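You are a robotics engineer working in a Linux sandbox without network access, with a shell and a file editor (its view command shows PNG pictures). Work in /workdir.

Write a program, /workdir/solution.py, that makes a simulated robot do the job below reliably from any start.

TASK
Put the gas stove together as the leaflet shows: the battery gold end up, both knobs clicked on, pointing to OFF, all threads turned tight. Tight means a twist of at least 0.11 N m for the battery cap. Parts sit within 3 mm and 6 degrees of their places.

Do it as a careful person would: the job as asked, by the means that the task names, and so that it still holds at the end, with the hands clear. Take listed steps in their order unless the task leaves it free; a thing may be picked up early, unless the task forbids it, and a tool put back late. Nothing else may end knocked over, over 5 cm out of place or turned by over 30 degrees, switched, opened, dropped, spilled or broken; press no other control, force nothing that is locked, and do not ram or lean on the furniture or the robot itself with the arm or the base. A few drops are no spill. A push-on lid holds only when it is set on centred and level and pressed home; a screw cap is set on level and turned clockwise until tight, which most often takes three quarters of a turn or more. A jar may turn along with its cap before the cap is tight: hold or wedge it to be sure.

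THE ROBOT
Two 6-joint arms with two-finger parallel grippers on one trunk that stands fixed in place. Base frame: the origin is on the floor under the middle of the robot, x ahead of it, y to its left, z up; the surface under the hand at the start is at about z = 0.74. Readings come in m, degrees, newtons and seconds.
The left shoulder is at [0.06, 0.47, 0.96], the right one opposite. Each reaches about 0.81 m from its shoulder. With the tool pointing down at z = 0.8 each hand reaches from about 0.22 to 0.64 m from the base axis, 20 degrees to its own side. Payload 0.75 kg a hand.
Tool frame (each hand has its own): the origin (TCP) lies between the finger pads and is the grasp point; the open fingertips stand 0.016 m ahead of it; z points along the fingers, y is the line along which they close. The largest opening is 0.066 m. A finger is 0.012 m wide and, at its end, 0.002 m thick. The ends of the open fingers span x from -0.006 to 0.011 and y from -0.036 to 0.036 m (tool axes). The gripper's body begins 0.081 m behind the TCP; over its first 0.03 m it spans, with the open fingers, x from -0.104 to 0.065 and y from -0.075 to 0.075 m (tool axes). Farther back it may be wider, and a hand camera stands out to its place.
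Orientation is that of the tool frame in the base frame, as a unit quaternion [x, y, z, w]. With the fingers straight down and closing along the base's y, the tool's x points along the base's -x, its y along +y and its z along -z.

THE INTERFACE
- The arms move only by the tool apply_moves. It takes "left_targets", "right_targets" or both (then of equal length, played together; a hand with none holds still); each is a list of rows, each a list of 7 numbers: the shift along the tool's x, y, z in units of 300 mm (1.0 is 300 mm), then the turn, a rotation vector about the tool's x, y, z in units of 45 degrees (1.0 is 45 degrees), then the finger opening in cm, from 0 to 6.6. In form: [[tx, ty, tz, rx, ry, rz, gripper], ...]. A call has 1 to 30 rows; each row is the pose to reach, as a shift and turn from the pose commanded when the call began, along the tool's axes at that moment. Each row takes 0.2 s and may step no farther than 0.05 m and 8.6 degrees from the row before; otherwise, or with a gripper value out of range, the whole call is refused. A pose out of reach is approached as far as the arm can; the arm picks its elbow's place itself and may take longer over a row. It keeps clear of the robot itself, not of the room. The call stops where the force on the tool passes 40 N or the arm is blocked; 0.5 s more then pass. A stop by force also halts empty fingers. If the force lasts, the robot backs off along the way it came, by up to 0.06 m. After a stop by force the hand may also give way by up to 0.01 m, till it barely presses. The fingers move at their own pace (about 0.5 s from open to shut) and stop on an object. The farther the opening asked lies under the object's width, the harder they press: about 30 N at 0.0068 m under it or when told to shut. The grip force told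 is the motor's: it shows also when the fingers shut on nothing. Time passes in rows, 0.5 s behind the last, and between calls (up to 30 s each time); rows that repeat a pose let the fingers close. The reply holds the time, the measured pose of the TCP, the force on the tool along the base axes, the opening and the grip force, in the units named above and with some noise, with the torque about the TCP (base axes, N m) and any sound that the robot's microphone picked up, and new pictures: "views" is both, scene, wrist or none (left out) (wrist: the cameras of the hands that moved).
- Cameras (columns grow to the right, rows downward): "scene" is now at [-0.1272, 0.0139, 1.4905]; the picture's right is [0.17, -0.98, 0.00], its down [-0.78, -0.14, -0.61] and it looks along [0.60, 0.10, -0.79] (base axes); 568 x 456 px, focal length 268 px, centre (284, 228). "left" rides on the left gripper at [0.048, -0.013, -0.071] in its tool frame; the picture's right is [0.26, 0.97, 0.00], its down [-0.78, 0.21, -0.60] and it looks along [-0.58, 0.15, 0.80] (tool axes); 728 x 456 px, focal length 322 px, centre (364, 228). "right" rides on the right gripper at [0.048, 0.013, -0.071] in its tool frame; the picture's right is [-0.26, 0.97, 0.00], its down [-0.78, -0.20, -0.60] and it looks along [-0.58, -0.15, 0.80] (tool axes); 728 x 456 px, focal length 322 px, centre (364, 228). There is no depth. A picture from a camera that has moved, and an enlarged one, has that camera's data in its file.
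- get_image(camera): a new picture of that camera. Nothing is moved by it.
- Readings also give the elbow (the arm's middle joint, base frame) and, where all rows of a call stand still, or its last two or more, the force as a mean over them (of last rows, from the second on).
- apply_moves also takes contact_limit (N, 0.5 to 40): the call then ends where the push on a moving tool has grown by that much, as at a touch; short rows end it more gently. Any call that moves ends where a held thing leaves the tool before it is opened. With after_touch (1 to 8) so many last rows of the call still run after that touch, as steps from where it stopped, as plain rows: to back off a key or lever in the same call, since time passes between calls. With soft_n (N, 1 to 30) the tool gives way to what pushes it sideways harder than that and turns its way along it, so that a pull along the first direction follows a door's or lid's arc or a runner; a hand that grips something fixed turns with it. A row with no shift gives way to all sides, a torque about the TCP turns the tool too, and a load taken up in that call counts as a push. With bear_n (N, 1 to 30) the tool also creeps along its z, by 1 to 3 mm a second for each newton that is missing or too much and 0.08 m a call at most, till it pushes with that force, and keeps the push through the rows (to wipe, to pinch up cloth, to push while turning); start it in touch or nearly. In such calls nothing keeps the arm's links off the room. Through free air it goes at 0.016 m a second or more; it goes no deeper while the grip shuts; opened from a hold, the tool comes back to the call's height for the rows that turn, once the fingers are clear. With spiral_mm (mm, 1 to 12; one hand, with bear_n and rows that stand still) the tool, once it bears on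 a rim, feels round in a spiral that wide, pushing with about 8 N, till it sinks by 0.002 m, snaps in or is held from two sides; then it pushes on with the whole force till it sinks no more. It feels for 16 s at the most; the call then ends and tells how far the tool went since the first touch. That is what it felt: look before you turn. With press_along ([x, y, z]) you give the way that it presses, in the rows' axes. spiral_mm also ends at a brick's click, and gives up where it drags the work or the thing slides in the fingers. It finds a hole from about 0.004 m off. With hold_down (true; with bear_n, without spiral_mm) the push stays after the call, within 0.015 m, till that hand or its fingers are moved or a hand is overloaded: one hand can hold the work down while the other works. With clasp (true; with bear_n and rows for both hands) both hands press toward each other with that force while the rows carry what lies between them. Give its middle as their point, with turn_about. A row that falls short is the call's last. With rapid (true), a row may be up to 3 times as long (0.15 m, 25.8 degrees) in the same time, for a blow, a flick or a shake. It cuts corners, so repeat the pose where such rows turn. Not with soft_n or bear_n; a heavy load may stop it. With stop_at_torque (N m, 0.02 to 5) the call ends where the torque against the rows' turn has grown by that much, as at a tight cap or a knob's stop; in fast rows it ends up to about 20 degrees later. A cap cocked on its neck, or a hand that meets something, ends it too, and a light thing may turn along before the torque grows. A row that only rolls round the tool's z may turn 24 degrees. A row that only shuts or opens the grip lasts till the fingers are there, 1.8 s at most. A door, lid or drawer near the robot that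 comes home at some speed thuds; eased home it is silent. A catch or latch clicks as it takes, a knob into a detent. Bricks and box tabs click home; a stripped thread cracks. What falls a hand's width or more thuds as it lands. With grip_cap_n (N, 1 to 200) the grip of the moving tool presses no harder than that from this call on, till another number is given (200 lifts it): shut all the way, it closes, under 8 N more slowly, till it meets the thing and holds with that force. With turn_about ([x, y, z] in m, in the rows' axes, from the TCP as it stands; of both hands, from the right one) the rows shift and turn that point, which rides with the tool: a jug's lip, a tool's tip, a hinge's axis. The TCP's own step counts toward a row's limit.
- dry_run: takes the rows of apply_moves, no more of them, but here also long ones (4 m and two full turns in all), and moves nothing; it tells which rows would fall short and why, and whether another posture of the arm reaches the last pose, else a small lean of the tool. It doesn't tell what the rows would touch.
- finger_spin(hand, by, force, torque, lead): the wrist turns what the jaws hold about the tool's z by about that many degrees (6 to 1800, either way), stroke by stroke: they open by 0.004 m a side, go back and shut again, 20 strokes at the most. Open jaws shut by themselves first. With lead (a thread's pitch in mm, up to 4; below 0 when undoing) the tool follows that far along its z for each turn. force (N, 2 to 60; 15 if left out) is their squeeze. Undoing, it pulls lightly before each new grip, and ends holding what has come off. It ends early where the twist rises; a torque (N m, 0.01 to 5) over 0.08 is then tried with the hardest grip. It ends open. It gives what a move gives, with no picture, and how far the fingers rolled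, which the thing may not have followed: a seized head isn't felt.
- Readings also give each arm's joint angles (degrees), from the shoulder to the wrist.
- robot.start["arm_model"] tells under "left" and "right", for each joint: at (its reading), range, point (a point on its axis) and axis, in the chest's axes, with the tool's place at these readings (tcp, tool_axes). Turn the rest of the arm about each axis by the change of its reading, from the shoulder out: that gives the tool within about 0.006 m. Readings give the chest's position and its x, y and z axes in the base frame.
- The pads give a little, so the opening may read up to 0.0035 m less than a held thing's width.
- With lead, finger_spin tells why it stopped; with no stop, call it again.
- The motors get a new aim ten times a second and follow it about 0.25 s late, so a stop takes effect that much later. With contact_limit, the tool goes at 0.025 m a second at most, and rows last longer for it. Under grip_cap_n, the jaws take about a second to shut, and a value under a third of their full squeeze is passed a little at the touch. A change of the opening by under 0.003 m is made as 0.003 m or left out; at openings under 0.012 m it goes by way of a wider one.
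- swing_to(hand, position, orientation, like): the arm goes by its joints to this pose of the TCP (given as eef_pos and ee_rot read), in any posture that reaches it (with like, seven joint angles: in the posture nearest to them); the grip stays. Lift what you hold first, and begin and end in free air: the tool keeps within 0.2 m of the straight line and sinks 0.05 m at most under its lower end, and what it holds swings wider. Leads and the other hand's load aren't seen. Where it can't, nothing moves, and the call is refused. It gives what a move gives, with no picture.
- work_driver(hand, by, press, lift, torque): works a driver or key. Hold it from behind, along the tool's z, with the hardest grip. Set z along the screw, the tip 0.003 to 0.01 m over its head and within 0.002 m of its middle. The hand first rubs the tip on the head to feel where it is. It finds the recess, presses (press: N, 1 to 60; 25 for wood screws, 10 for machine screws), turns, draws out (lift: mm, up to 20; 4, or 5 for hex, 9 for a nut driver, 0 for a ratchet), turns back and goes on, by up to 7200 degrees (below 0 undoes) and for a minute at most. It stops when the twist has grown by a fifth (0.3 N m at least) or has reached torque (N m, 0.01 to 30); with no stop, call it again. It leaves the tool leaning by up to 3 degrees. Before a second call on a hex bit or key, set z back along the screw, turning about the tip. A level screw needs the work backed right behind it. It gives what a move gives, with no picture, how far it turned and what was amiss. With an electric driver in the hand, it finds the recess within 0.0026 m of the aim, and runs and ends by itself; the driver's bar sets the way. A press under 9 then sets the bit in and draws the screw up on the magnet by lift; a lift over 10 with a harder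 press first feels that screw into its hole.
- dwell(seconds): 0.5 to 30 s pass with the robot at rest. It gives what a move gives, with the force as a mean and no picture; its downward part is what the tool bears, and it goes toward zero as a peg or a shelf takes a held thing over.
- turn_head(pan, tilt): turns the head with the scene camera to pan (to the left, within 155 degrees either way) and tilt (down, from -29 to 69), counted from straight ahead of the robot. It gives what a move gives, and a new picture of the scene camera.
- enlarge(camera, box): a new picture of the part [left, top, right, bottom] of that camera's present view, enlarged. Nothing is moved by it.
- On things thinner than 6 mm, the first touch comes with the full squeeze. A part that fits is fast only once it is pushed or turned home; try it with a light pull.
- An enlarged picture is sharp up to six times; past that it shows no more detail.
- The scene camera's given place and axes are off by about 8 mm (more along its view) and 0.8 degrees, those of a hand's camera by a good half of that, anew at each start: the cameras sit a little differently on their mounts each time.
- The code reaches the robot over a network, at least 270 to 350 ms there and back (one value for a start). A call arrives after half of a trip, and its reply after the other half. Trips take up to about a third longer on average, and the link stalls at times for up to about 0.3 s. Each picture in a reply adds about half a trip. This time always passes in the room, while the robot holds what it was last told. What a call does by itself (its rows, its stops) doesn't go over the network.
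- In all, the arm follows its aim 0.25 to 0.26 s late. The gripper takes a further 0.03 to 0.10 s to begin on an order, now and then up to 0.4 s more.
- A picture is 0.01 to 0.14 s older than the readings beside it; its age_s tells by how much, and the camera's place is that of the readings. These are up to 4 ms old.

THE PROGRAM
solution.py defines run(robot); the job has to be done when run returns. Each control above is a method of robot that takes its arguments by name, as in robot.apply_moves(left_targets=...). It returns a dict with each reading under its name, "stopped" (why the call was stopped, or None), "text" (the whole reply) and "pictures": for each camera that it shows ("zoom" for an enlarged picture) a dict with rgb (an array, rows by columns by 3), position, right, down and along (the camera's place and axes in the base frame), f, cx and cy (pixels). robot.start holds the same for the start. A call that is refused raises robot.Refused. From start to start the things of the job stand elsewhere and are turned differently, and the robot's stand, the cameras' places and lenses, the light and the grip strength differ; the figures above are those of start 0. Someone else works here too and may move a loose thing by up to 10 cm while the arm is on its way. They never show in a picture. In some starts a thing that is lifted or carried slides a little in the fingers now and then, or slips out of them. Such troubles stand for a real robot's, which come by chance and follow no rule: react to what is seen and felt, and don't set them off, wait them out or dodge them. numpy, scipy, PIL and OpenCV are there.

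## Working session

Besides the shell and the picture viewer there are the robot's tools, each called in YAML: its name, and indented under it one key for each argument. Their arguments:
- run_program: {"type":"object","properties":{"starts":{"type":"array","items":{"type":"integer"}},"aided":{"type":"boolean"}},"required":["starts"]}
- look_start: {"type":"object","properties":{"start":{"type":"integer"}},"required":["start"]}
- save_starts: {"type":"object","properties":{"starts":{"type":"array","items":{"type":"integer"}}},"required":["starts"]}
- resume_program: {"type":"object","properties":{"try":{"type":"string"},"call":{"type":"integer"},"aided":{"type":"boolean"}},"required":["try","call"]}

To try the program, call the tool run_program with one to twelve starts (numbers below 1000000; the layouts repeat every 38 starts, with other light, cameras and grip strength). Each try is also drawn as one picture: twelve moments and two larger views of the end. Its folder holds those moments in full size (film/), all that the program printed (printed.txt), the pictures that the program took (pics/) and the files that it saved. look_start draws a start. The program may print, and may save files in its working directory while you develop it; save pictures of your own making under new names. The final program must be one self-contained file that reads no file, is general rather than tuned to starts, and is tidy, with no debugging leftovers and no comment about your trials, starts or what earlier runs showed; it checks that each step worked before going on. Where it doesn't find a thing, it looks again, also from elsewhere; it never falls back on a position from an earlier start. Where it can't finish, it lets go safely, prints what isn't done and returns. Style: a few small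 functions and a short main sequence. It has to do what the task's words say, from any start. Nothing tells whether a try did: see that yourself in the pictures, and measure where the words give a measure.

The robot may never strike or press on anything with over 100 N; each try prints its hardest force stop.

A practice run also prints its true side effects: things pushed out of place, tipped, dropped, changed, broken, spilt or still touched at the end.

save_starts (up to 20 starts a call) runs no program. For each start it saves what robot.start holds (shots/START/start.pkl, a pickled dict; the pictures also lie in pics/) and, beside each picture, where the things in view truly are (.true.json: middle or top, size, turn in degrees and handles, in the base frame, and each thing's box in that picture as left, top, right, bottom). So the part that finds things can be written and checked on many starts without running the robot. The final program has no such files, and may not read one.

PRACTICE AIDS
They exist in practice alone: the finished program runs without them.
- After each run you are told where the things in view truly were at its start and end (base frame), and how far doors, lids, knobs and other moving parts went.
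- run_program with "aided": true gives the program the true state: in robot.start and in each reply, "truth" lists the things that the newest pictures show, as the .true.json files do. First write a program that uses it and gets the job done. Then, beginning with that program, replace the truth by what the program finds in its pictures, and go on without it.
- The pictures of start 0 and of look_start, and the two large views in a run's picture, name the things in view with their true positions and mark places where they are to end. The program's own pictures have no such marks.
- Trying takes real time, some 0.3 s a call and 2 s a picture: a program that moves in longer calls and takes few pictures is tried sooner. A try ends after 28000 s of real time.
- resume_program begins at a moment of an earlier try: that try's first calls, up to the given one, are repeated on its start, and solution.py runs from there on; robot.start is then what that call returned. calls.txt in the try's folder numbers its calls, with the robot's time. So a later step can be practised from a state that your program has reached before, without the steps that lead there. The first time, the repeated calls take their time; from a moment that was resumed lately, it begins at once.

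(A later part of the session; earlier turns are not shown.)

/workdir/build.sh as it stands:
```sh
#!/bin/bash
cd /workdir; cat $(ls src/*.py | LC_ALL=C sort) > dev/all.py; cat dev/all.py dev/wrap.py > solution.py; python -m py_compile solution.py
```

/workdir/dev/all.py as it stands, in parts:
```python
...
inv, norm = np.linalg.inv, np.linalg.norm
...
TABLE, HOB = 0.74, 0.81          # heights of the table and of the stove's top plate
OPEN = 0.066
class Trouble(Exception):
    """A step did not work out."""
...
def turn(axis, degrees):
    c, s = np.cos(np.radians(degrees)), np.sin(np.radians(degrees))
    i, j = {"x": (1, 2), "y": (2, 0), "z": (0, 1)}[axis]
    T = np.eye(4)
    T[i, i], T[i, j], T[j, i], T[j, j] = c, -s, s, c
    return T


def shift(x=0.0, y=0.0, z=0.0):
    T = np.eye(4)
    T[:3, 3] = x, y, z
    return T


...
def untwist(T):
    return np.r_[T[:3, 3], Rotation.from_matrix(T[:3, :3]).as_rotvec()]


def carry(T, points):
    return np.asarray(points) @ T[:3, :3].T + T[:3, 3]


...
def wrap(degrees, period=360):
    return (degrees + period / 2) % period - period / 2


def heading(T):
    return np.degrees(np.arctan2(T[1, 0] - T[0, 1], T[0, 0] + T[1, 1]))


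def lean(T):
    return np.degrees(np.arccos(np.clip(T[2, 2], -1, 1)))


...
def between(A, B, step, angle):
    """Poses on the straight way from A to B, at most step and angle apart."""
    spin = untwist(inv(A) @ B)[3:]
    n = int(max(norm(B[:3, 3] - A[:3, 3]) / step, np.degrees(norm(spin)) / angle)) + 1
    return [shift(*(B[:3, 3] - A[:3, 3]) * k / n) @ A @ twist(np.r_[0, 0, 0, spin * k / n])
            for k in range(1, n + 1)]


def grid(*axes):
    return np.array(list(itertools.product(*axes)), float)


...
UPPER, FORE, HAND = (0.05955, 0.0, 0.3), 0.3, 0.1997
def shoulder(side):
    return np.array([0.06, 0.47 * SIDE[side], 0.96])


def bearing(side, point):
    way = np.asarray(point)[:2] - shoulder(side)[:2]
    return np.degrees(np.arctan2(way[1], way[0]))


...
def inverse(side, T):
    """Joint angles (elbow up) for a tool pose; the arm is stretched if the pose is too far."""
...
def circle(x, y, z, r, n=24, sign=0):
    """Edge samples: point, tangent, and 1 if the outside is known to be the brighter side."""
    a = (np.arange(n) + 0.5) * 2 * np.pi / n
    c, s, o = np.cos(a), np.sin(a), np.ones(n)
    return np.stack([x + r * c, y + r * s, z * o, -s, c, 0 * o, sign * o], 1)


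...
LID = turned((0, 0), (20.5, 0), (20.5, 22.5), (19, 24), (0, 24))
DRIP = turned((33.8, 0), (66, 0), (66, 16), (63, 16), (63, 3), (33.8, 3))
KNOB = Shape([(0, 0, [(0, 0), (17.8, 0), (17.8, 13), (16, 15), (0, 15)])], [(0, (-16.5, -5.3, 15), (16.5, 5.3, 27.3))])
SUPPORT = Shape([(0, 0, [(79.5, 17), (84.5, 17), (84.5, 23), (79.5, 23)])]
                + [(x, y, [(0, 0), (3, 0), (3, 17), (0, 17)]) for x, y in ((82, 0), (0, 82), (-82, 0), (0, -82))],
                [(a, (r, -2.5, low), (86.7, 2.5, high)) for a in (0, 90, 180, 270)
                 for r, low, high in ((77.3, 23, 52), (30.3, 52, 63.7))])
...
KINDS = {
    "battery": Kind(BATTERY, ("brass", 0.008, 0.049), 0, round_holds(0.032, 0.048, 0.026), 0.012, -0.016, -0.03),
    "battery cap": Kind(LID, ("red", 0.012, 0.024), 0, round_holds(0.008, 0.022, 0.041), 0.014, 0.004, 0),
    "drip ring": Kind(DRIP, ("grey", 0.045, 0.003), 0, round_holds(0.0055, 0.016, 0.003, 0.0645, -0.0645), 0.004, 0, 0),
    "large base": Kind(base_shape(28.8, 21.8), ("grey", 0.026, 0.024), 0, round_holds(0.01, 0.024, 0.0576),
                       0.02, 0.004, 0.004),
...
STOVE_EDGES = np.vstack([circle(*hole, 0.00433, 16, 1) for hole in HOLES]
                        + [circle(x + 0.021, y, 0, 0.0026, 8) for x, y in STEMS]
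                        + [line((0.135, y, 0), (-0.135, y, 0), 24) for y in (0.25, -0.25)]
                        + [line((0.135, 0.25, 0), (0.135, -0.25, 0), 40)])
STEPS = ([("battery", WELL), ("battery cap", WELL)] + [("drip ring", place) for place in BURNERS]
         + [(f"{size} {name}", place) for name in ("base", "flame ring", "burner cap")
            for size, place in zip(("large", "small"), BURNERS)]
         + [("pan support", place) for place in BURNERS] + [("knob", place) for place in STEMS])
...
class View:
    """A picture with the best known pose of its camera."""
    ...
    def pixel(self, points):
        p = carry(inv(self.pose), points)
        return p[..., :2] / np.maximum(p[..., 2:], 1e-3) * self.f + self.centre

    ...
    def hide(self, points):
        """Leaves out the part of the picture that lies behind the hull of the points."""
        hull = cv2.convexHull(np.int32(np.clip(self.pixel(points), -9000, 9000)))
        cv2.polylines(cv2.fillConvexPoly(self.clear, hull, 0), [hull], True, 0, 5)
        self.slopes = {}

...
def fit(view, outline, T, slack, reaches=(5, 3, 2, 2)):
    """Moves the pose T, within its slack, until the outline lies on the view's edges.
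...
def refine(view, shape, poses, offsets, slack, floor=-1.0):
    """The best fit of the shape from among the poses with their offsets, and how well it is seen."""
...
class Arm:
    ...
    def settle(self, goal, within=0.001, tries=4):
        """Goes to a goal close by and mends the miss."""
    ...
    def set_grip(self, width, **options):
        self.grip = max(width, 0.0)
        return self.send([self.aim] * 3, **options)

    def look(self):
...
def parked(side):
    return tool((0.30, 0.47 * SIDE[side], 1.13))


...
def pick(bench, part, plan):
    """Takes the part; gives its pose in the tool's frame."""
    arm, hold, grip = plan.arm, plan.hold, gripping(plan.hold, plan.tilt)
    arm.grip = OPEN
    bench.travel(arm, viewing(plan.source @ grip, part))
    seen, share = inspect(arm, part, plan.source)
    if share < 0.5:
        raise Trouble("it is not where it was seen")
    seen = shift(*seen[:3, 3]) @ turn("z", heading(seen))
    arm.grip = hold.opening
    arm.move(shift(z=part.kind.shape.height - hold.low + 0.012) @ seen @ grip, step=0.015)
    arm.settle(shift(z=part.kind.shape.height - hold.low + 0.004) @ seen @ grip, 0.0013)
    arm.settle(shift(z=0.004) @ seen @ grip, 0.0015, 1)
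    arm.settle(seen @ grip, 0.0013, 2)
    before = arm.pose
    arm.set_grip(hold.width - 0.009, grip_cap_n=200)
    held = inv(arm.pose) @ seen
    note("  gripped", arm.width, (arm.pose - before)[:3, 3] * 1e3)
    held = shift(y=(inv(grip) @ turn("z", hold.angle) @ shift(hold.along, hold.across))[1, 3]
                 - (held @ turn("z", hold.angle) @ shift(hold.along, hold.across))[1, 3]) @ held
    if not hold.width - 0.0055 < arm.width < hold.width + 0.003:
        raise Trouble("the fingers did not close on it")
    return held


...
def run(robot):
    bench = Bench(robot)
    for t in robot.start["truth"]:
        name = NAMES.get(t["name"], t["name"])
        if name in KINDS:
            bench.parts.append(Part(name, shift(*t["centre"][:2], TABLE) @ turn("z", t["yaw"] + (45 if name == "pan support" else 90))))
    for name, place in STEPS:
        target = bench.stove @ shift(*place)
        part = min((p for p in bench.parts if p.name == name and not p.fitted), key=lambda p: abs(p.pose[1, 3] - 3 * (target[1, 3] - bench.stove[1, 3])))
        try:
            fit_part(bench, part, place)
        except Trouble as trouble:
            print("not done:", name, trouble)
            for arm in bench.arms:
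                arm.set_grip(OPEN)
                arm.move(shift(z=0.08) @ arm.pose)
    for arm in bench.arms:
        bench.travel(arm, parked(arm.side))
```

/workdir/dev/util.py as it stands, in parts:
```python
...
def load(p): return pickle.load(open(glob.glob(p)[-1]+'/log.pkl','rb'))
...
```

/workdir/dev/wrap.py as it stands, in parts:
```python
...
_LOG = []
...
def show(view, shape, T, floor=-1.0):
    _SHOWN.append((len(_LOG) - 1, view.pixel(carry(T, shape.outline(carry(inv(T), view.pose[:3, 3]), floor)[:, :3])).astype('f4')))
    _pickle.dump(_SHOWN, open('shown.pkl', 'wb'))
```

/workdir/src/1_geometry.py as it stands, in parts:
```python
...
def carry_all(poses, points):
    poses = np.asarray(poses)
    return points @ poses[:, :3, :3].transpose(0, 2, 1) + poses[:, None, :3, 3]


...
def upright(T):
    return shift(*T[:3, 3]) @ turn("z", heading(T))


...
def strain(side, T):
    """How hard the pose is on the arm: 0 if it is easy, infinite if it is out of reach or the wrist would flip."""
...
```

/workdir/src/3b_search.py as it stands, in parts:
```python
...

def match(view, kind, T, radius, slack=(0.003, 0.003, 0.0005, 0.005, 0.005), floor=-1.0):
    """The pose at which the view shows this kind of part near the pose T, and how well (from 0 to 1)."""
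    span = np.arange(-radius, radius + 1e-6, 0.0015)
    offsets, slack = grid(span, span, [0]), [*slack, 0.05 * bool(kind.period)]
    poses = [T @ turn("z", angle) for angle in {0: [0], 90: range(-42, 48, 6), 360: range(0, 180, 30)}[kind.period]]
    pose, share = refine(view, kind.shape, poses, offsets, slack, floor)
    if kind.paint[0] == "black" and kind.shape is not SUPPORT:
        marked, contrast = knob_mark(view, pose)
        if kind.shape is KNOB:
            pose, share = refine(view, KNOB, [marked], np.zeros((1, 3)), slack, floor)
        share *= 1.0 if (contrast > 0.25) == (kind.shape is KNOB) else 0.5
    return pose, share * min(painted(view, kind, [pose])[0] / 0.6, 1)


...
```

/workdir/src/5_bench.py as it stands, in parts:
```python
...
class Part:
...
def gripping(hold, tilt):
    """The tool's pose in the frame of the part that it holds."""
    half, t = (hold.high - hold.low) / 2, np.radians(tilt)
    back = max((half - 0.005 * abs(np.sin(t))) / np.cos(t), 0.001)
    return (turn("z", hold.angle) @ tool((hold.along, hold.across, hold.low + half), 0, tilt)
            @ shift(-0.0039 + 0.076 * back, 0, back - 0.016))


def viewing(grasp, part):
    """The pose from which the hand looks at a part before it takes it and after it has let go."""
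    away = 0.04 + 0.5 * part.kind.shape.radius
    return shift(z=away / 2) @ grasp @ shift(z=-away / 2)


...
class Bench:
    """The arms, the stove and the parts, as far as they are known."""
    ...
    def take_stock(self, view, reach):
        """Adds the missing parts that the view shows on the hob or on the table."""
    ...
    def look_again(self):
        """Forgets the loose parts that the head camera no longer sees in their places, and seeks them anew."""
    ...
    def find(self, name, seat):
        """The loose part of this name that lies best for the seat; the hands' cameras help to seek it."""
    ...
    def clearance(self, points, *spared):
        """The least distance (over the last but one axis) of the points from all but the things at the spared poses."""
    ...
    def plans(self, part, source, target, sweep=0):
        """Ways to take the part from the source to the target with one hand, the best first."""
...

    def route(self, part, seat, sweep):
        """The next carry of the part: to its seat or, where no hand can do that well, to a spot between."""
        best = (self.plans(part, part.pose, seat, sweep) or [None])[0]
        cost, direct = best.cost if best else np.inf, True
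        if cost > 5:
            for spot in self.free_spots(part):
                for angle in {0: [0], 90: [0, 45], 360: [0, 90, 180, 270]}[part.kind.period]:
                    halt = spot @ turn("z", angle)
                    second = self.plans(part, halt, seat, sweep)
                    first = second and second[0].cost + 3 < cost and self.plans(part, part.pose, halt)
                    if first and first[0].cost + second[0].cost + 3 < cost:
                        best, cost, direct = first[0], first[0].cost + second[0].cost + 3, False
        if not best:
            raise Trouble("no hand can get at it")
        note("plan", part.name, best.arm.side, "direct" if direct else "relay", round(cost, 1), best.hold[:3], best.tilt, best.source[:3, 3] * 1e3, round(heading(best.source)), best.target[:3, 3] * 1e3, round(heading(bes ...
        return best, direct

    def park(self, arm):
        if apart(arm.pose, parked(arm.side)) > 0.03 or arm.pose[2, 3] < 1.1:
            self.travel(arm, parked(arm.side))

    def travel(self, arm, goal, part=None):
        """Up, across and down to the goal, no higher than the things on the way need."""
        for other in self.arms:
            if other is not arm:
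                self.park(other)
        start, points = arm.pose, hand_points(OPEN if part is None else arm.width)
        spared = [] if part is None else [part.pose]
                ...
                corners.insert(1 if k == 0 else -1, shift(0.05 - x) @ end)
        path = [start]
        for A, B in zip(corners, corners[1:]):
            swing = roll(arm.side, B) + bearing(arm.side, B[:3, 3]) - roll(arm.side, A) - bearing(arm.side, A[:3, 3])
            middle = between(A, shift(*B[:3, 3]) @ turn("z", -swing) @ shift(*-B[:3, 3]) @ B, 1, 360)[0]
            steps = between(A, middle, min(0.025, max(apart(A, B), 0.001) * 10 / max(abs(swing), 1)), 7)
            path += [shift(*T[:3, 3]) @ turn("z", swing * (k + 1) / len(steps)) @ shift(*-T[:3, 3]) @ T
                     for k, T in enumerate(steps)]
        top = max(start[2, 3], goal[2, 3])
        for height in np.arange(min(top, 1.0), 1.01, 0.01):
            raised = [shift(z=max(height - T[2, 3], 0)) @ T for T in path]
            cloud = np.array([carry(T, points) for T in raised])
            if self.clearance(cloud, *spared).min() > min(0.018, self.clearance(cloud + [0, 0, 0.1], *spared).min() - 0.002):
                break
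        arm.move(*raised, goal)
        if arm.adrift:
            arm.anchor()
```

```bash
cd /workdir && python - <<'EOF'
p='src/5_bench.py'; s=open(p).read()
s=s.replace('''            self.travel(arm, parked(arm.side))

    def travel(self, arm, goal, part=None):
        """Up, across and down to the goal, no higher than the things on the way need."""
        for other in self.arms:
            if other is not arm:
                self.park(other)
''','''            self.glide(arm, parked(arm.side))

    def travel(self, arm, goal, part=None):
        self.park(self.arms[self.arms[0] is arm])
        self.glide(arm, goal, part)

    def glide(self, arm, goal, part=None):
        """Up, across and down to the goal, no higher than the things on the way need."""
''')
s=s.replace("def route(self, part, seat, sweep):","def route(self, part, seat):").replace('''        best = (self.plans(part, part.pose, seat, sweep)''','''        sweep = 20 * (part.kind.shape is LID)
        best = (self.plans(part, part.pose, seat, sweep)''')
open(p,'w').write(s)
p='src/3b_search.py'; s=open(p).read()
a=s.index('def match'); b=s.index('    poses = [T @ turn("z", angle) for angle in {')
s=s[:a]+'''def match(view, kind, T, radius, height=0.0005, tilt=0.005, floor=-1.0):
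    """The pose at which the view shows this kind of part near the pose T, and how well (from 0 to 1)."""
    span = np.arange(-radius, radius + 1e-6, 0.0015)
    offsets = grid(span, span, (-height, 0, height) if height > 0.002 else [0])
    slack = [0.003, 0.003, height, tilt, tilt, 0.05 * bool(kind.period)]
'''+s[b:]
open(p,'w').write(s)
EOF
cat > src/6_handling.py <<'EOF'
# ---------------------------------------------------------------- handling

def holding(arm, hold):
    return max(hold.width - 0.0055, 0.0005) < arm.width < hold.width + 0.003


def pick(bench, part, plan):
    """Looks at the part from close by and takes it."""
    arm, hold, kind, grip = plan.arm, plan.hold, part.kind, gripping(plan.hold, plan.tilt)
    arm.grip = OPEN
    bench.travel(arm, viewing(plan.source @ grip, part))
    view = arm.look()
    seen, share = match(view, kind, plan.source, 0.012, 0.003)
    note("  inspect", part.name, share, (seen - plan.source)[:3, 3] * 1e3, "turn", wrap(heading(seen) - heading(plan.source)))
    show(view, kind.shape, seen)
    if share < 0.5 or abs(wrap(heading(seen) - heading(plan.source))) > 15:
        raise Trouble("it is no longer as it was seen")
    seen, above = upright(seen), kind.shape.height - hold.low
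    arm.grip = hold.opening
    arm.move(shift(z=above + 0.012) @ seen @ grip, step=0.015)
    arm.settle(shift(z=above + 0.004) @ seen @ grip, 0.0013)
    arm.settle(shift(z=0.004) @ seen @ grip, 0.0015, 1)
    arm.settle(seen @ grip, 0.0013, 2)
    arm.set_grip(hold.width - 0.009, grip_cap_n=200)
    note("  gripped", arm.width, (arm.pose - seen @ grip)[:3, 3] * 1e3)
    if not holding(arm, hold):
        raise Trouble("the fingers did not close on it")
    held, middle = inv(arm.pose) @ seen, turn("z", hold.angle) @ shift(hold.along, hold.across)
    arm.held = shift(y=(inv(grip) @ middle - held @ middle)[1, 3]) @ held


def sight_held(arm, view, shape):
    """Corrects the part's pose in the fingers by the picture."""
    expected, span = arm.pose @ arm.held, np.arange(-0.009, 0.0091, 0.0015)
    slack = [0.002, 0.002, 0.002, 0.04, 0.04, 0.03 * (shape in (KNOB, SUPPORT))]
    pose, share = refine(view, shape, [expected], np.zeros((1, 3)), slack)
    if share < 0.8:
        poses = [arm.pose @ turn("y", angle) @ arm.held for angle in range(-15, 16, 5)]
        other, better = refine(view, shape, poses, grid(span, [0], span) @ arm.pose[:3, :3].T, slack)
        pose, share = (other, better) if better > share + 0.08 else (pose, share)
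    note("  held", share, (inv(expected) @ pose)[:3, 3] * 1e3, np.degrees(untwist(inv(expected) @ pose)[3:]))
    show(view, shape, pose)
    if share > 0.4:
        arm.held = inv(arm.pose) @ pose


def sight_seat(bench, view, seat):
    """The seat's pose as this view has it, from the holes and rims of the hob."""
    edges, local = STOVE_EDGES.copy(), inv(seat) @ bench.stove
    edges[:, :3], edges[:, 3:6] = carry(local, edges[:, :3]), edges[:, 3:6] @ local[:3, :3].T
    return fit(view, lambda eye: edges, seat, [0.0007, 0.0007, 0.0004, 0.001, 0.001, 0.002], (6, 4, 2, 2))[0]


def present(bench, part, arm, target, depth):
    """Brings the held part over the target; gives the tool's pose at which it will be there."""
    bench.travel(arm, shift(z=depth + 0.012) @ target @ inv(arm.held), part)
    view = arm.look()
    sight_held(arm, view, part.kind.shape)
    if part.kind.shape is not SUPPORT:
        view.hide(carry(arm.pose @ arm.held, part.kind.shape.edges[:, :3]))
    note("  seat", (sight_seat(bench, view, target) - target)[:3, 3] * 1e3)
    return sight_seat(bench, view, target) @ inv(arm.held)


def feel_in(arm, goal, enough):
    """Lowers the part to the goal, circling while it stands on a rim; tells whether it got there."""
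    arm.move(shift(z=-0.002) @ goal, step=0.002)
    note("  down", (arm.pose - goal)[:3, 3] * 1e3, arm.force)
    for radius in (0.002, 0.003, 0.0045, 0.006):
        height = arm.pose[2, 3] - goal[2, 3]
        if height > enough:
            arm.move(*[shift(*point) @ goal for point in circle(0, 0, max(height - 0.004, -0.002), radius, 10)[:, :3]])
            arm.move(shift(z=-0.002) @ goal, step=0.002)
            note("  wiggle", radius, (arm.pose - goal)[:3, 3] * 1e3, arm.force)
    return arm.pose[2, 3] - goal[2, 3] < enough


def insert(bench, part, plan):
    """Puts the held part into its seat; gives the tool's pose there."""
    arm, kind = plan.arm, part.kind
    depth = kind.entry - kind.rest
    for _ in range(3):
        goal = present(bench, part, arm, shift(z=kind.rest - kind.seat) @ plan.target, depth)
        arm.settle(shift(z=depth + 0.006) @ goal, 0.0012, 2)
        arm.settle(shift(z=depth + 0.003) @ goal, 0.0008, 3)
        levels = [depth - 0.008, 0] if depth > 0.0105 else [0]
        if all(feel_in(arm, shift(z=level) @ goal, min(depth / 2, 0.004)) for level in levels) or kind.shape in (DRIP, SUPPORT):
            return goal
    raise Trouble("it does not go in")


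def put_down(bench, part, plan, spot):
    goal = present(bench, part, plan.arm, spot, 0.004)
    plan.arm.settle(shift(z=0.006) @ goal, 0.0015, 2)
    plan.arm.move(shift(z=-0.002) @ goal, step=0.002)
    note("  put", (plan.arm.pose - goal)[:3, 3] * 1e3, plan.arm.force)
    part.pose = spot
    let_go(part, plan)


def let_go(part, plan):
    arm = plan.arm
    arm.move(arm.pose)
    arm.held = None
    arm.set_grip(plan.hold.opening)
    grasp = arm.pose
    arm.move(shift(z=part.kind.shape.height - plan.hold.low + 0.005) @ grasp, step=0.008)
    arm.grip = OPEN
    arm.move(viewing(grasp, part))


def click_on(arm, goal):
    """Presses the knob on, harder and harder, until it is heard to snap."""
    for depth in np.arange(0.005, 0.027, 0.003):
        arm.move(shift(z=-depth) @ goal, step=0.003)
        note("  press", (arm.pose - goal)[:3, 3] * 1e3, arm.force, heard(arm.reply))
        if "snap" in arm.reply["text"] or "click" in arm.reply["text"]:
            return True
        if arm.force[2] > 31:
            break
    return False


def tighten(plan, seat):
    """Screws the battery cap down stroke by stroke, until the twist has risen well over what tight needs."""
    arm, grip = plan.arm, inv(plan.arm.held)
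    middle, centre = bearing(arm.side, seat[:3, 3]), shift(*seat[:3, 3])
    half = max(a for a in range(15, 61, 5)
               if a == 15 or all(strain(arm.side, centre @ turn("z", middle + b) @ grip) < np.inf for b in (a, -a)))
    start, turned_by, twists = middle + wrap(heading(plan.target) - middle), 0, []
    force = 10
    arm.set_grip(0, grip_cap_n=force)
    while turned_by < 1500:
        level = shift(z=max(0.004 - 0.002 * turned_by / 360, 0))
        stroke = np.arange(start, middle - half, -4.0)[1:]
        for angles in np.array_split(stroke, 1 + len(stroke) // 10) if len(stroke) else []:
            arm.move(*[shift(z=-0.002) @ level @ centre @ turn("z", angle) @ grip for angle in angles])
            turned_by += 4 * len(angles)
            twists.append(arm.torque)
            at = arm.pose @ inv(grip)
            note("  stroke", turned_by, force, round(heading(at) - angles[-1], 2), (at - seat)[:3, 3] * 1e3, arm.force, arm.torque, arm.width, heard(arm.reply))
        if turned_by > 850:
            force += 5
            if force > 36:
                return True
        arm.move(arm.pose)
        arm.set_grip(plan.hold.opening)
        start, grip = middle + half, gripping(plan.hold, plan.tilt)
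        arm.move(*[level @ centre @ turn("z", angle) @ grip for angle in np.linspace(middle - half, start, 9)])
        arm.settle(level @ centre @ turn("z", start) @ grip, 0.0015, 2)
        arm.set_grip(0, grip_cap_n=force)
    return False


def sits(bench, view, part, seat):
    """Whether the view shows the part in its seat; the part's pose is noted."""
    kind, seen = part.kind, sight_seat(bench, view, seat)
    loose = (0.003, 0.05) if kind.shape is SUPPORT else ()
    pose, share = match(view, kind, seen, 0.009, *loose, floor=kind.entry - kind.seat)
    note("  sits", part.name, share, (pose - seen)[:3, 3] * 1e3, "lean", lean(pose), "turn", wrap(heading(pose) - heading(seen)), (seen - seat)[:3, 3] * 1e3)
    show(view, kind.shape, pose, kind.entry - kind.seat)
    part.pose = upright(seat @ inv(seen) @ pose)
    return (share > 0.45 and norm((pose - seen)[:3, 3]) < 0.0028 and lean(pose) < 3
            and abs(wrap(heading(pose) - heading(seen))) < 4.5)


def advance(bench, part, seat):
    """Carries the part once: into its seat, or to a spot from which it can be got there."""
    plan, direct = bench.route(part, seat)
    arm, shape = plan.arm, part.kind.shape
    bench.failures.append((part.name, arm, plan.hold, plan.tilt))
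    pick(bench, part, plan)
    try:
        goal = insert(bench, part, plan) if direct else put_down(bench, part, plan, plan.target)
    except Trouble:
        if arm.held is not None and holding(arm, plan.hold):
            put_down(bench, part, plan, plan.source)
        raise
    if direct:
        part.pose = plan.target
        fast = tighten(plan, shift(z=-0.004) @ goal @ arm.held) if shape is LID else shape is not KNOB or click_on(arm, goal)
        let_go(part, plan)
        part.fitted = sits(bench, arm.look(), part, plan.target) and fast
        head_check(bench, arm, part, plan.target)
        if not part.fitted:
            raise Trouble("it does not sit right")
    bench.failures.pop()


def retreat(arm):
    """Opens the fingers and lifts the hand clear."""
    for _ in range(3):
        try:
            arm.held = None
            arm.set_grip(min(arm.width + 0.014, OPEN))
            return arm.move(shift(z=np.clip(0.93 - arm.pose[2, 3], 0, 0.05)) @ arm.pose, step=0.01)
        except Trouble:
            continue


def fit_part(bench, name, place):
    """Does one step of the leaflet, with new looks and new tries after a mishap."""
    kind, trouble = KINDS[name], None
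    seat = bench.stove @ shift(*place, kind.seat) @ turn("z", 45 * (kind.shape is SUPPORT))
    for _ in range(7):
        try:
            if trouble:
                trouble = None
                bench.look_again()
            part = bench.find(name, seat)
            advance(bench, part, seat)
            if part.fitted:
                return True
        except Trouble as problem:
            trouble = problem
            print(f"{name}: {problem}")
            note("TROUBLE", name, problem)
            for arm in bench.arms:
                retreat(arm)
    return False


def run(robot):
    bench = Bench(robot)
    bench.take_stock(bench.scene, 2.0)
    for name, place in STEPS:
        if not fit_part(bench, name, place):
            print("not done:", name)
    for arm in bench.arms:
        bench.park(arm)
EOF
cat >> dev/wrap.py <<'EOF'

def heard(reply):
    return [l for l in reply['text'].split('\n') if 'heard' in l]
def head_check(bench, arm, part, seat):
    bench.park(arm)
    base = bench.robot.start['pictures']['scene']
    u, v = bench.scene.pixel(seat[:3, 3]) / 3
    pic = bench.robot.enlarge(camera='scene', box=[u - 47, v - 38, u + 47, v + 38])['pictures']['zoom']
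    keep = part.pose
    sits(bench, View(pic, bench.scene.pose), part, seat)
    part.pose = keep
    tr = [t for t in _LOG[-1][2].get('truth', []) if t['name'].split()[-1] == part.name.split()[-1] and t['name'].split()[0] in (part.name.split()[0], 'igniter', 'stove')]
    c = [t for t in bench.robot.start.get('truth', []) if t['name'] == 'gas stove']
    if tr and c:
        place = np.array([c[0]['centre'][0], c[0]['centre'][1] + .011, HOB]) + (inv(bench.stove) @ seat)[:3, 3] + [0, 0, part.kind.shape.height / 2]
        t = min(tr, key=lambda t: norm(t['centre'] - place))
        note('  TRUE', (t['centre'] - place) * 1e3, t['tilt'], t['yaw'])
EOF
./build.sh
cat > dev/plantest.py <<'EOF'
import sys,time,json,pickle
exec(open('/workdir/dev/all.py').read())
NAMES = {"igniter battery": "battery", "stove knob": "knob", "large burner base": "large base", "small burner base": "small base"}
np.set_printoptions(suppress=True,linewidth=200,precision=0)
def note(*a): pass
class A:
    def __init__(s,side): s.side=side; s.pose=parked(side); s.adrift=False; s.bad=[]; s.width=.03
    def move(s,*goals):
        for g in goals:
            for T in between(s.pose,g,.035,7):
                q=inverse(s.side,T); r=norm(T[:3,3]-HAND*T[:3,2]-shoulder(s.side))
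                if r>.6 or abs(q[3])>90 or q[4]<8 or q[4]>124 or q[1]>69 or q[1]<-103 or q[2]>177 or abs(q[5])>172: s.bad.append((round(r,3),q))
            s.pose=g
for s in map(int,sys.argv[1:]):
    th=json.load(open(f'/workdir/shots/{s}/pics/000_scene.true.json'))['things']
    b=Bench.__new__(Bench); b.arms=[A('left'),A('right')]; b.parts=[]; b.failures=[]
    c=[t for t in th if t['name']=='gas stove'][0]['centre']; b.stove=shift(c[0],c[1]+.011,HOB)
    for t in th:
        name=NAMES.get(t['name'],t['name'])
        if name in KINDS: b.parts.append(Part(name,shift(*t['centre'][:2],TABLE)@turn('z',t['yaw']+(45 if name=='pan support' else 90))))
    out=[]; t0=time.time()
    for name,place in STEPS:
        c=[p for p in b.parts if p.name==name and not p.fitted]
        if not c: out.append('?'); continue
        part=max(c,key=lambda p:p.pose[1,3]*np.sign(place[1])); kind=part.kind
        seat=b.stove@shift(*place,kind.seat)@turn('z',45*(kind.shape is SUPPORT)); o=''
        for k in range(4):
            try: plan,direct=b.route(part,seat)
            except Trouble: o+='XXXX '+name; break
            o+='%s%d(%.0f)'%(plan.arm.side[0],plan.tilt,plan.cost)+('R' if plan.hold.angle==45 else '')
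            g=gripping(plan.hold,plan.tilt); a=plan.arm
            b.travel(a,viewing(plan.source@g,part)); a.move(plan.source@g); a.held=inv(g)
            b.travel(a,shift(z=(kind.entry-kind.seat if direct else .004)+.012)@plan.target@g,part); a.move(plan.target@g,viewing(plan.target@g,part))
            part.pose=plan.target
            for a in b.arms:
                if a.bad: o+='!!%s%d%s'%(a.side[0],len(a.bad),a.bad[len(a.bad)//2]); a.bad=[]
            if direct: break
        part.fitted=True; part.pose=seat; out.append(o)
    print(s,' '.join(out),round(time.time()-t0),flush=True)
EOF
export OMP_NUM_THREADS=1; python dev/plantest.py $(seq 0 2 37) > /tmp/o0 2>&1 & python dev/plantest.py $(seq 1 2 37) > /tmp/o1 2>&1; wait; cat /tmp/o0 /tmp/o1 | grep -E '!!|XX|Error' | cut -c1-330; head -3 /tmp/o0
```

```text
0 l20(2) l10(2) l0(0) r10(0) r-15(1)l10(0) l30(3) r0(0)l10(0) l30(2) r0(0)l0(0) l30(2) l10(10)R!!l2(np.float64(0.601), array([ -8.,  60.,  26.,  10.,  91., -73.])) r20(1) l10(1) l0(1) 7
2 r30(3) r30(2) l10(0) r0(0) r45(4) l-15(1)r10(0)!!r1(np.float64(0.607), array([66., 48., 26., -3., 96., 15.])) r45(4) l0(0)r30(2) r45(5) l10(0)r10(0)!!r1(np.float64(0.606), array([65., 48., 26., -0., 95.,  0.])) l10(1) r30(2)!!r1(np.float64(0.607), array([ -3.,  51.,  26.,  16.,  77., -33.])) l20(1) r0(1) 4
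4 l30(3) l38(2) l0(0) r10(0) r0(0)l30(1) l45(4) r0(0)l30(1) l0(1)r20(1)!!l1(np.float64(0.609), array([-49.,  48.,  26.,  -0., 105.,   0.]))!!r1(np.float64(0.602), array([55., 49., 26.,  0., 85., -0.])) l20(1) r45(4) l20(1) r10(1) l0(0) l10(2) 5
6 l52(7) r52(6) l10(1) r10(1)!!l1(np.float64(0.602), array([-30.,  48.,  26.,   7.,  98., -42.])) r20(1)l20(1) l10(0)r30(1) r20(1)l20(1) l0(0)r30(2) r20(1)l30(1) l0(0)r30(1) l38(3) r30(2) l10(1) r-15(2) 7
8 l20(2) r38(3)!!l1(np.float64(0.602), array([-41.,  49.,  26.,  -0.,  85.,  -0.])) l0(0) r0(0) r0(0)l20(1) l38(3) r0(0)l20(1) l38(4) l0(1) r20(2)!!r1(np.float64(0.604), array([ 67.,  49.,  26.,  15.,  91., -49.])) l30(2) r10(0) l0(1) r10(3) 4
12 r38(4) l38(4) l10(0) r10(0) r0(0)l20(1)!!l1(np.float64(0.61), array([-69.,  49.,  26.,   6.,  85., -17.])) l10(1)r20(1)!!l1(np.float64(0.606), array([-52.,  48.,  26.,   0.,  95.,   0.])) r0(0)l20(1)!!l1(np.float64(0.603), array([-67.,  49.,  26.,  -5.,  85.,  14.])) l10(1)r20(1)!!l1(np.float64(0.605), array([-52.,  48.,  26.
14 l45(6) r30(2)!!l1(np.float64(0.605), array([-45.,  54.,  26.,   0.,  55.,  -0.])) l10(0) r0(0) r45(4) l0(0)r10(0)!!r1(np.float64(0.607), array([66., 48., 26., -3., 96., 15.])) r45(4) l0(0)r10(0)!!r1(np.float64(0.607), array([66., 48., 26., -3., 96., 16.])) r45(5) r38(2) l38(3) r20(1) l-15(1) r0(0) 4
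18 l30(3) l30(4) l0(0) r0(0) r10(1)l10(0) l10(1)r10(0) r0(0)l0(0)!!r1(np.float64(0.603), array([ 67.,  48.,  26.,  -0., 106.,  43.])) l10(1)r10(0) r10(1)l10(0) l10(1)r10(0) l10(0) r30(2) l0(1) r0(1) 9
20 l10(1) l10(1) l0(0) r20(1) l38(3) l20(1) r10(0)l0(0) l20(2) l10(0) l20(4) l30(2)!!l1(np.float64(0.603), array([ 4., 55., 26., -6., 69., 11.])) r30(1) l10(0) l0(1) 3
22 l30(3) l30(2) l0(0) r10(0) r10(1)l10(0) l45(4) r0(0)l10(0)!!r1(np.float64(0.608), array([ 66.,  48.,  26.,   0., 106., -59.])) l45(5) r10(0)l10(0) l45(4) l30(2)!!l1(np.float64(0.605), array([  8.,  56.,  26., -11.,  70.,  23.])) r10(1) l0(1) r20(1) 5
24 l20(2) l20(3) l0(0) r0(0) r0(0)l20(1) l38(3) r-15(0)l20(1) l38(4) l20(4) l38(3) l10(0) r10(0)!!r1(np.float64(0.601), array([ 8., 48., 26., -0., 96.,  0.])) l0(1) r10(0) 5
26 l20(2) l10(1) l0(0) r10(0) r10(0)l10(0) l30(2) r0(0)l10(0) l30(2) l20(2) r20(2)!!r4(np.float64(0.611), array([ 74.,  53.,  26., -15.,  88.,  49.])) l10(0) r20(1)!!r1(np.float64(0.603), array([ 19.,  49.,  26., -13.,  89.,  39.])) l0(0) l0(1) 4
28 r38(4) l38(3) l10(0) r10(0) r20(1)l20(1) l0(0)r20(1)!!r1(np.float64(0.61), array([69., 49., 26., -6., 85., 17.])) r0(0)l20(1)!!l1(np.float64(0.603), array([-67.,  49.,  26.,  -5.,  85.,  14.])) l0(0)r20(1)!!r1(np.float64(0.607), array([67., 49., 26., -0., 84.,  0.])) r20(1)l20(1) l0(0)r20(1)!!r1(np.float64(0.607), array([67.,
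30 r38(4) r30(2) l10(0) r0(0) r45(5) l10(0)r10(0) r45(4) l10(0)r10(0) r0(0)l20(1) r30(2)!!r1(np.float64(0.604), array([ 67.,  51.,  26.,   9.,  74., -18.])) l30(1) r10(0) r20(5)!!r2(np.float64(0.6), array([ 69.,  56.,  27., -20.,  95.,  83.])) r10(1) 16
32 r30(3) r30(2) l10(0) r0(0) r45(4) l0(0)r30(1) r45(4) r20(1) r45(4) r10(0) l45(10)R!!l3(np.float64(0.374), array([ -5.,  14., 115.,   6.,   6.,  -6.])) r10(0) l10(1) r10(1)!!l1(np.float64(0.606), array([-55.,  48.,  26.,   8.,  99., -54.])) 4
34 l30(3) r30(5) l0(0) r0(0) r52(5)!!r7(np.float64(0.403), array([  44.,   25.,  108.,   97.,   19., -113.])) l52(5) r0(0)l0(0)!!r1(np.float64(0.603), array([ 67.,  48.,  26.,  -0., 106.,  43.])) l0(1)r0(1)!!r2(np.float64(0.606), array([ 69.,  51.,  26.,  -0., 102.,  45.])) r0(0)l0(1) l0(0)r0(0) l0(0) r0(0) l0(1) r0(1) 7
36 r45(6)!!r1(np.float64(0.603), array([ 74.,  54.,  26., -29.,  65.,  42.])) r30(2) l10(0) r0(0) r45(4) l0(0)r30(1) r45(4) l0(0)r30(2) r45(4) r10(0) l20(1) r20(1) l20(1) r10(1) 4
1 l30(3) l30(2) l0(0) r10(0) r0(0)l10(0)!!l1(np.float64(0.607), array([-66.,  48.,  26.,   3.,  96., -15.])) l45(4) r0(0)l10(0)!!l1(np.float64(0.601), array([-66.,  48.,  26.,  -2.,  96.,  13.])) l0(0)r20(1) l30(2) l45(4) l30(2)!!l1(np.float64(0.6), array([  6.,  55.,  27., -23.,  78.,  50.])) r30(1) l0(1) r10(1) 5
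3 l20(2) l10(1) l0(0) r10(0) r0(0)l0(0)!!r1(np.float64(0.6), array([ 68.,  47.,  27.,  -0., 106.,  45.])) l30(2) r0(0)l10(0) l30(3) l20(1) l30(4) l10(0) r10(0) l10(1) l10(0) 5
9 r52(7) l52(6) l10(1) r10(1)!!l1(np.float64(0.602), array([-30.,  48.,  26.,   7.,  98., -42.])) r0(0)l30(1) l0(0)r30(1) r0(0)l30(1) l0(0)r30(2) r0(0)l30(1) l0(0)r30(1) l30(2) r20(1) l10(2) r10(1) 7
13 r38(4) l38(4) l10(0) r10(0) r10(1)l20(1)!!r1(np.float64(0.606), array([52., 48., 26., -0., 95., -0.])) l20(1)r20(1) r0(0)l20(1)!!l1(np.float64(0.603), array([-67.,  49.,  26.,  -5.,  85.,  14.])) l10(1)r20(1)!!l1(np.float64(0.605), array([-52.,  48.,  26.,   0.,  95.,   0.])) l38(3) r38(3) l38(4) r30(1) l0(4) r0(1) 6
15 l38(5) l38(3) l10(0) r20(1) r0(0)l20(1) l10(1)r30(1)!!l1(np.float64(0.606), array([-62.,  48.,  26.,  10., 103., -76.])) r0(0)l20(1) l0(1)r30(2)!!l2(np.float64(0.616), array([-58.,  48.,  26.,  -0., 105.,  75.])) r0(0)l20(1) l10(0)r30(1) l20(1) r38(3)!!r4(np.float64(0.608), array([ -0.,  55.,  26.,  31.,  77., -57.])) l0(0) l
17 l52(7) l52(6) l10(1) r10(1)!!l1(np.float64(0.602), array([-30.,  48.,  26.,   7.,  98., -42.])) r0(0)l20(1) l10(0)r20(1) r0(0)l20(1) l0(0)r20(1)!!l1(np.float64(0.61), array([-57.,  48.,  26.,   0., 105., -30.])) r0(0)l20(1) l10(0)r20(1) l38(3) r30(1) l10(1) l10(0)r10(1) 16
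21 l20(2) l10(2) l0(0) r10(0) r0(0)l10(0)!!r1(np.float64(0.602), array([ 55.,  48.,  26.,   0., 106.,  -0.])) l30(2) r0(1)l10(0) l30(2) l30(4) l30(2) l20(1) r30(2) l0(1) l0(1) 4
23 l45(6) r30(2)!!l1(np.float64(0.605), array([-45.,  54.,  26.,   0.,  55.,  -0.])) l10(0) r0(0) r45(4) l0(0)r10(0) r45(4) l0(0)r10(0) r45(5) r10(0) l20(1) r30(1) l20(1) r0(1) 4
25 r30(3) r30(2) l10(0) r0(0) r45(4) r38(2) r45(4)!!r14(np.float64(0.301), array([  25.,    7.,  132.,  102.,   12., -114.])) l0(1)r10(0)!!r1(np.float64(0.607), array([66., 48., 26., -3., 96., 16.])) r0(0)l20(1) l0(0)r10(0)!!r1(np.float64(0.606), array([65., 48., 26., -0., 95., -0.])) l10(0) r20(1) l20(1) r0(0) 5
27 l38(4) r38(3) l10(0) r10(0) r0(1)l10(0) l20(1)r20(1) r0(0)l20(1)!!l1(np.float64(0.603), array([-67.,  49.,  26.,  -5.,  85.,  14.])) l10(1)r20(1)!!l1(np.float64(0.605), array([-52.,  48.,  26.,   0.,  95.,   0.])) l45(4) r30(1) l38(4)!!l3(np.float64(0.602), array([-13.,  60.,  26.,  21.,  62., -36.])) r20(1) l0(0) r0(5) 17
29 l20(3) l30(1) l0(0) r20(1) l45(4) l38(3)!!l4(np.float64(0.292), array([-22.,   4., 134.,  92.,   3., -95.])) r0(0)l0(0)!!l1(np.float64(0.604), array([-65.,  48.,  26.,   0., 106.,  -2.])) l38(3) l20(1) r38(3) l10(0) r38(3) l10(0) l10(4) 3
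31 l10(2) l10(2) l0(0) r10(0) r10(1)l10(0) l30(2) r0(0)l10(0) l30(3) l10(1) l30(3) l10(0) r20(1)!!r1(np.float64(0.603), array([  6.,  49.,  26.,   8.,  86., -22.])) l0(1) r20(3) 4
35 l45(6) r30(2)!!l1(np.float64(0.605), array([-45.,  54.,  26.,   0.,  55.,  -0.])) l10(0) r0(0) r45(4)!!r2(np.float64(0.313), array([  23.,   10.,  129.,   91.,   19., -111.])) l0(0)r10(0) r45(4) l0(0)r10(0) r45(4) l0(0)r10(0) l38(4)!!l2(np.float64(0.605), array([-18.,  57.,  26.,  30.,  73., -54.])) r20(1) l10(1) r0(0)!!l1(np
37 l30(3) l30(1) l0(0) r20(1) r10(0)l0(0)!!l1(np.float64(0.603), array([-63.,  48.,  26.,   0., 106., -30.])) l38(3) r0(0)l0(0)!!l1(np.float64(0.604), array([-65.,  48.,  26.,   0., 106.,  -2.])) l38(4) l30(2) l38(3) l10(0) r30(1) l0(0) l10(1) 4
0 l20(2) l10(2) l0(0) r10(0) r-15(1)l10(0) l30(3) r0(0)l10(0) l30(2) r0(0)l0(0) l30(2) l10(10)R!!l2(np.float64(0.601), array([ -8.,  60.,  26.,  10.,  91., -73.])) r20(1) l10(1) l0(1) 7
2 r30(3) r30(2) l10(0) r0(0) r45(4) l-15(1)r10(0)!!r1(np.float64(0.607), array([66., 48., 26., -3., 96., 15.])) r45(4) l0(0)r30(2) r45(5) l10(0)r10(0)!!r1(np.float64(0.606), array([65., 48., 26., -0., 95.,  0.])) l10(1) r30(2)!!r1(np.float64(0.607), array([ -3.,  51.,  26.,  16.,  77., -33.])) l20(1) r0(1) 4
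4 l30(3) l38(2) l0(0) r10(0) r0(0)l30(1) l45(4) r0(0)l30(1) l0(1)r20(1)!!l1(np.float64(0.609), array([-49.,  48.,  26.,  -0., 105.,   0.]))!!r1(np.float64(0.602), array([55., 49., 26.,  0., 85., -0.])) l20(1) r45(4) l20(1) r10(1) l0(0) l10(2) 5
```

```bash
cd /workdir && python - <<'EOF'
p='src/1_geometry.py'; s=open(p).read()
s=s.rstrip('\n')+'''


def eased(side, T):
    """The pose, drawn in until it is within reach and tipped back until the wrist is bent enough."""
    for _ in range(60):
        waist, _, _, swivel, pitch, _ = inverse(side, T)
        plane = shift(*T[:3, 3]) @ turn("z", waist)
        if norm(T[:3, 3] - HAND * T[:3, 2] - shoulder(side)) > 0.597:
            T = plane @ shift(-0.002) @ inv(plane) @ T
        elif pitch < 13 or abs(swivel) > 81:
            T = plane @ turn("y", 1) @ inv(plane) @ T
        else:
            break
    return T


'''
open(p,'w').write(s)
p='src/5_bench.py'; s=open(p).read()
a=s.index('        top = max(start[2, 3]'); b=s.index('        arm.move(*raised, goal)')
s=s[:a]+'''        lowest = min(start[2, 3], goal[2, 3]) if part is None else max(start[2, 3] + 0.02, goal[2, 3])
        for height in np.arange(min(lowest, 1.0), 1.01, 0.01):
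            raised = [eased(arm.side, shift(z=max(height - T[2, 3], 0)) @ T) for T in path]
            cloud = carry_all(raised, points)
            if self.clearance(cloud, *spared).min() > min(0.018, self.clearance(cloud + [0, 0, 0.1], *spared).min() - 0.002):
                break
'''+s[b:]
open(p,'w').write(s)
EOF
./build.sh; export OMP_NUM_THREADS=1; python dev/plantest.py $(seq 0 2 37) > /tmp/o0 2>&1 & python dev/plantest.py $(seq 1 2 37) > /tmp/o1 2>&1; wait; cat /tmp/o0 /tmp/o1 | grep -oE '^[0-9]+ .*(!![^)]*\)[^)]*\)|XX|Error)' | cut -c1-250
```

```text
(no output)
```

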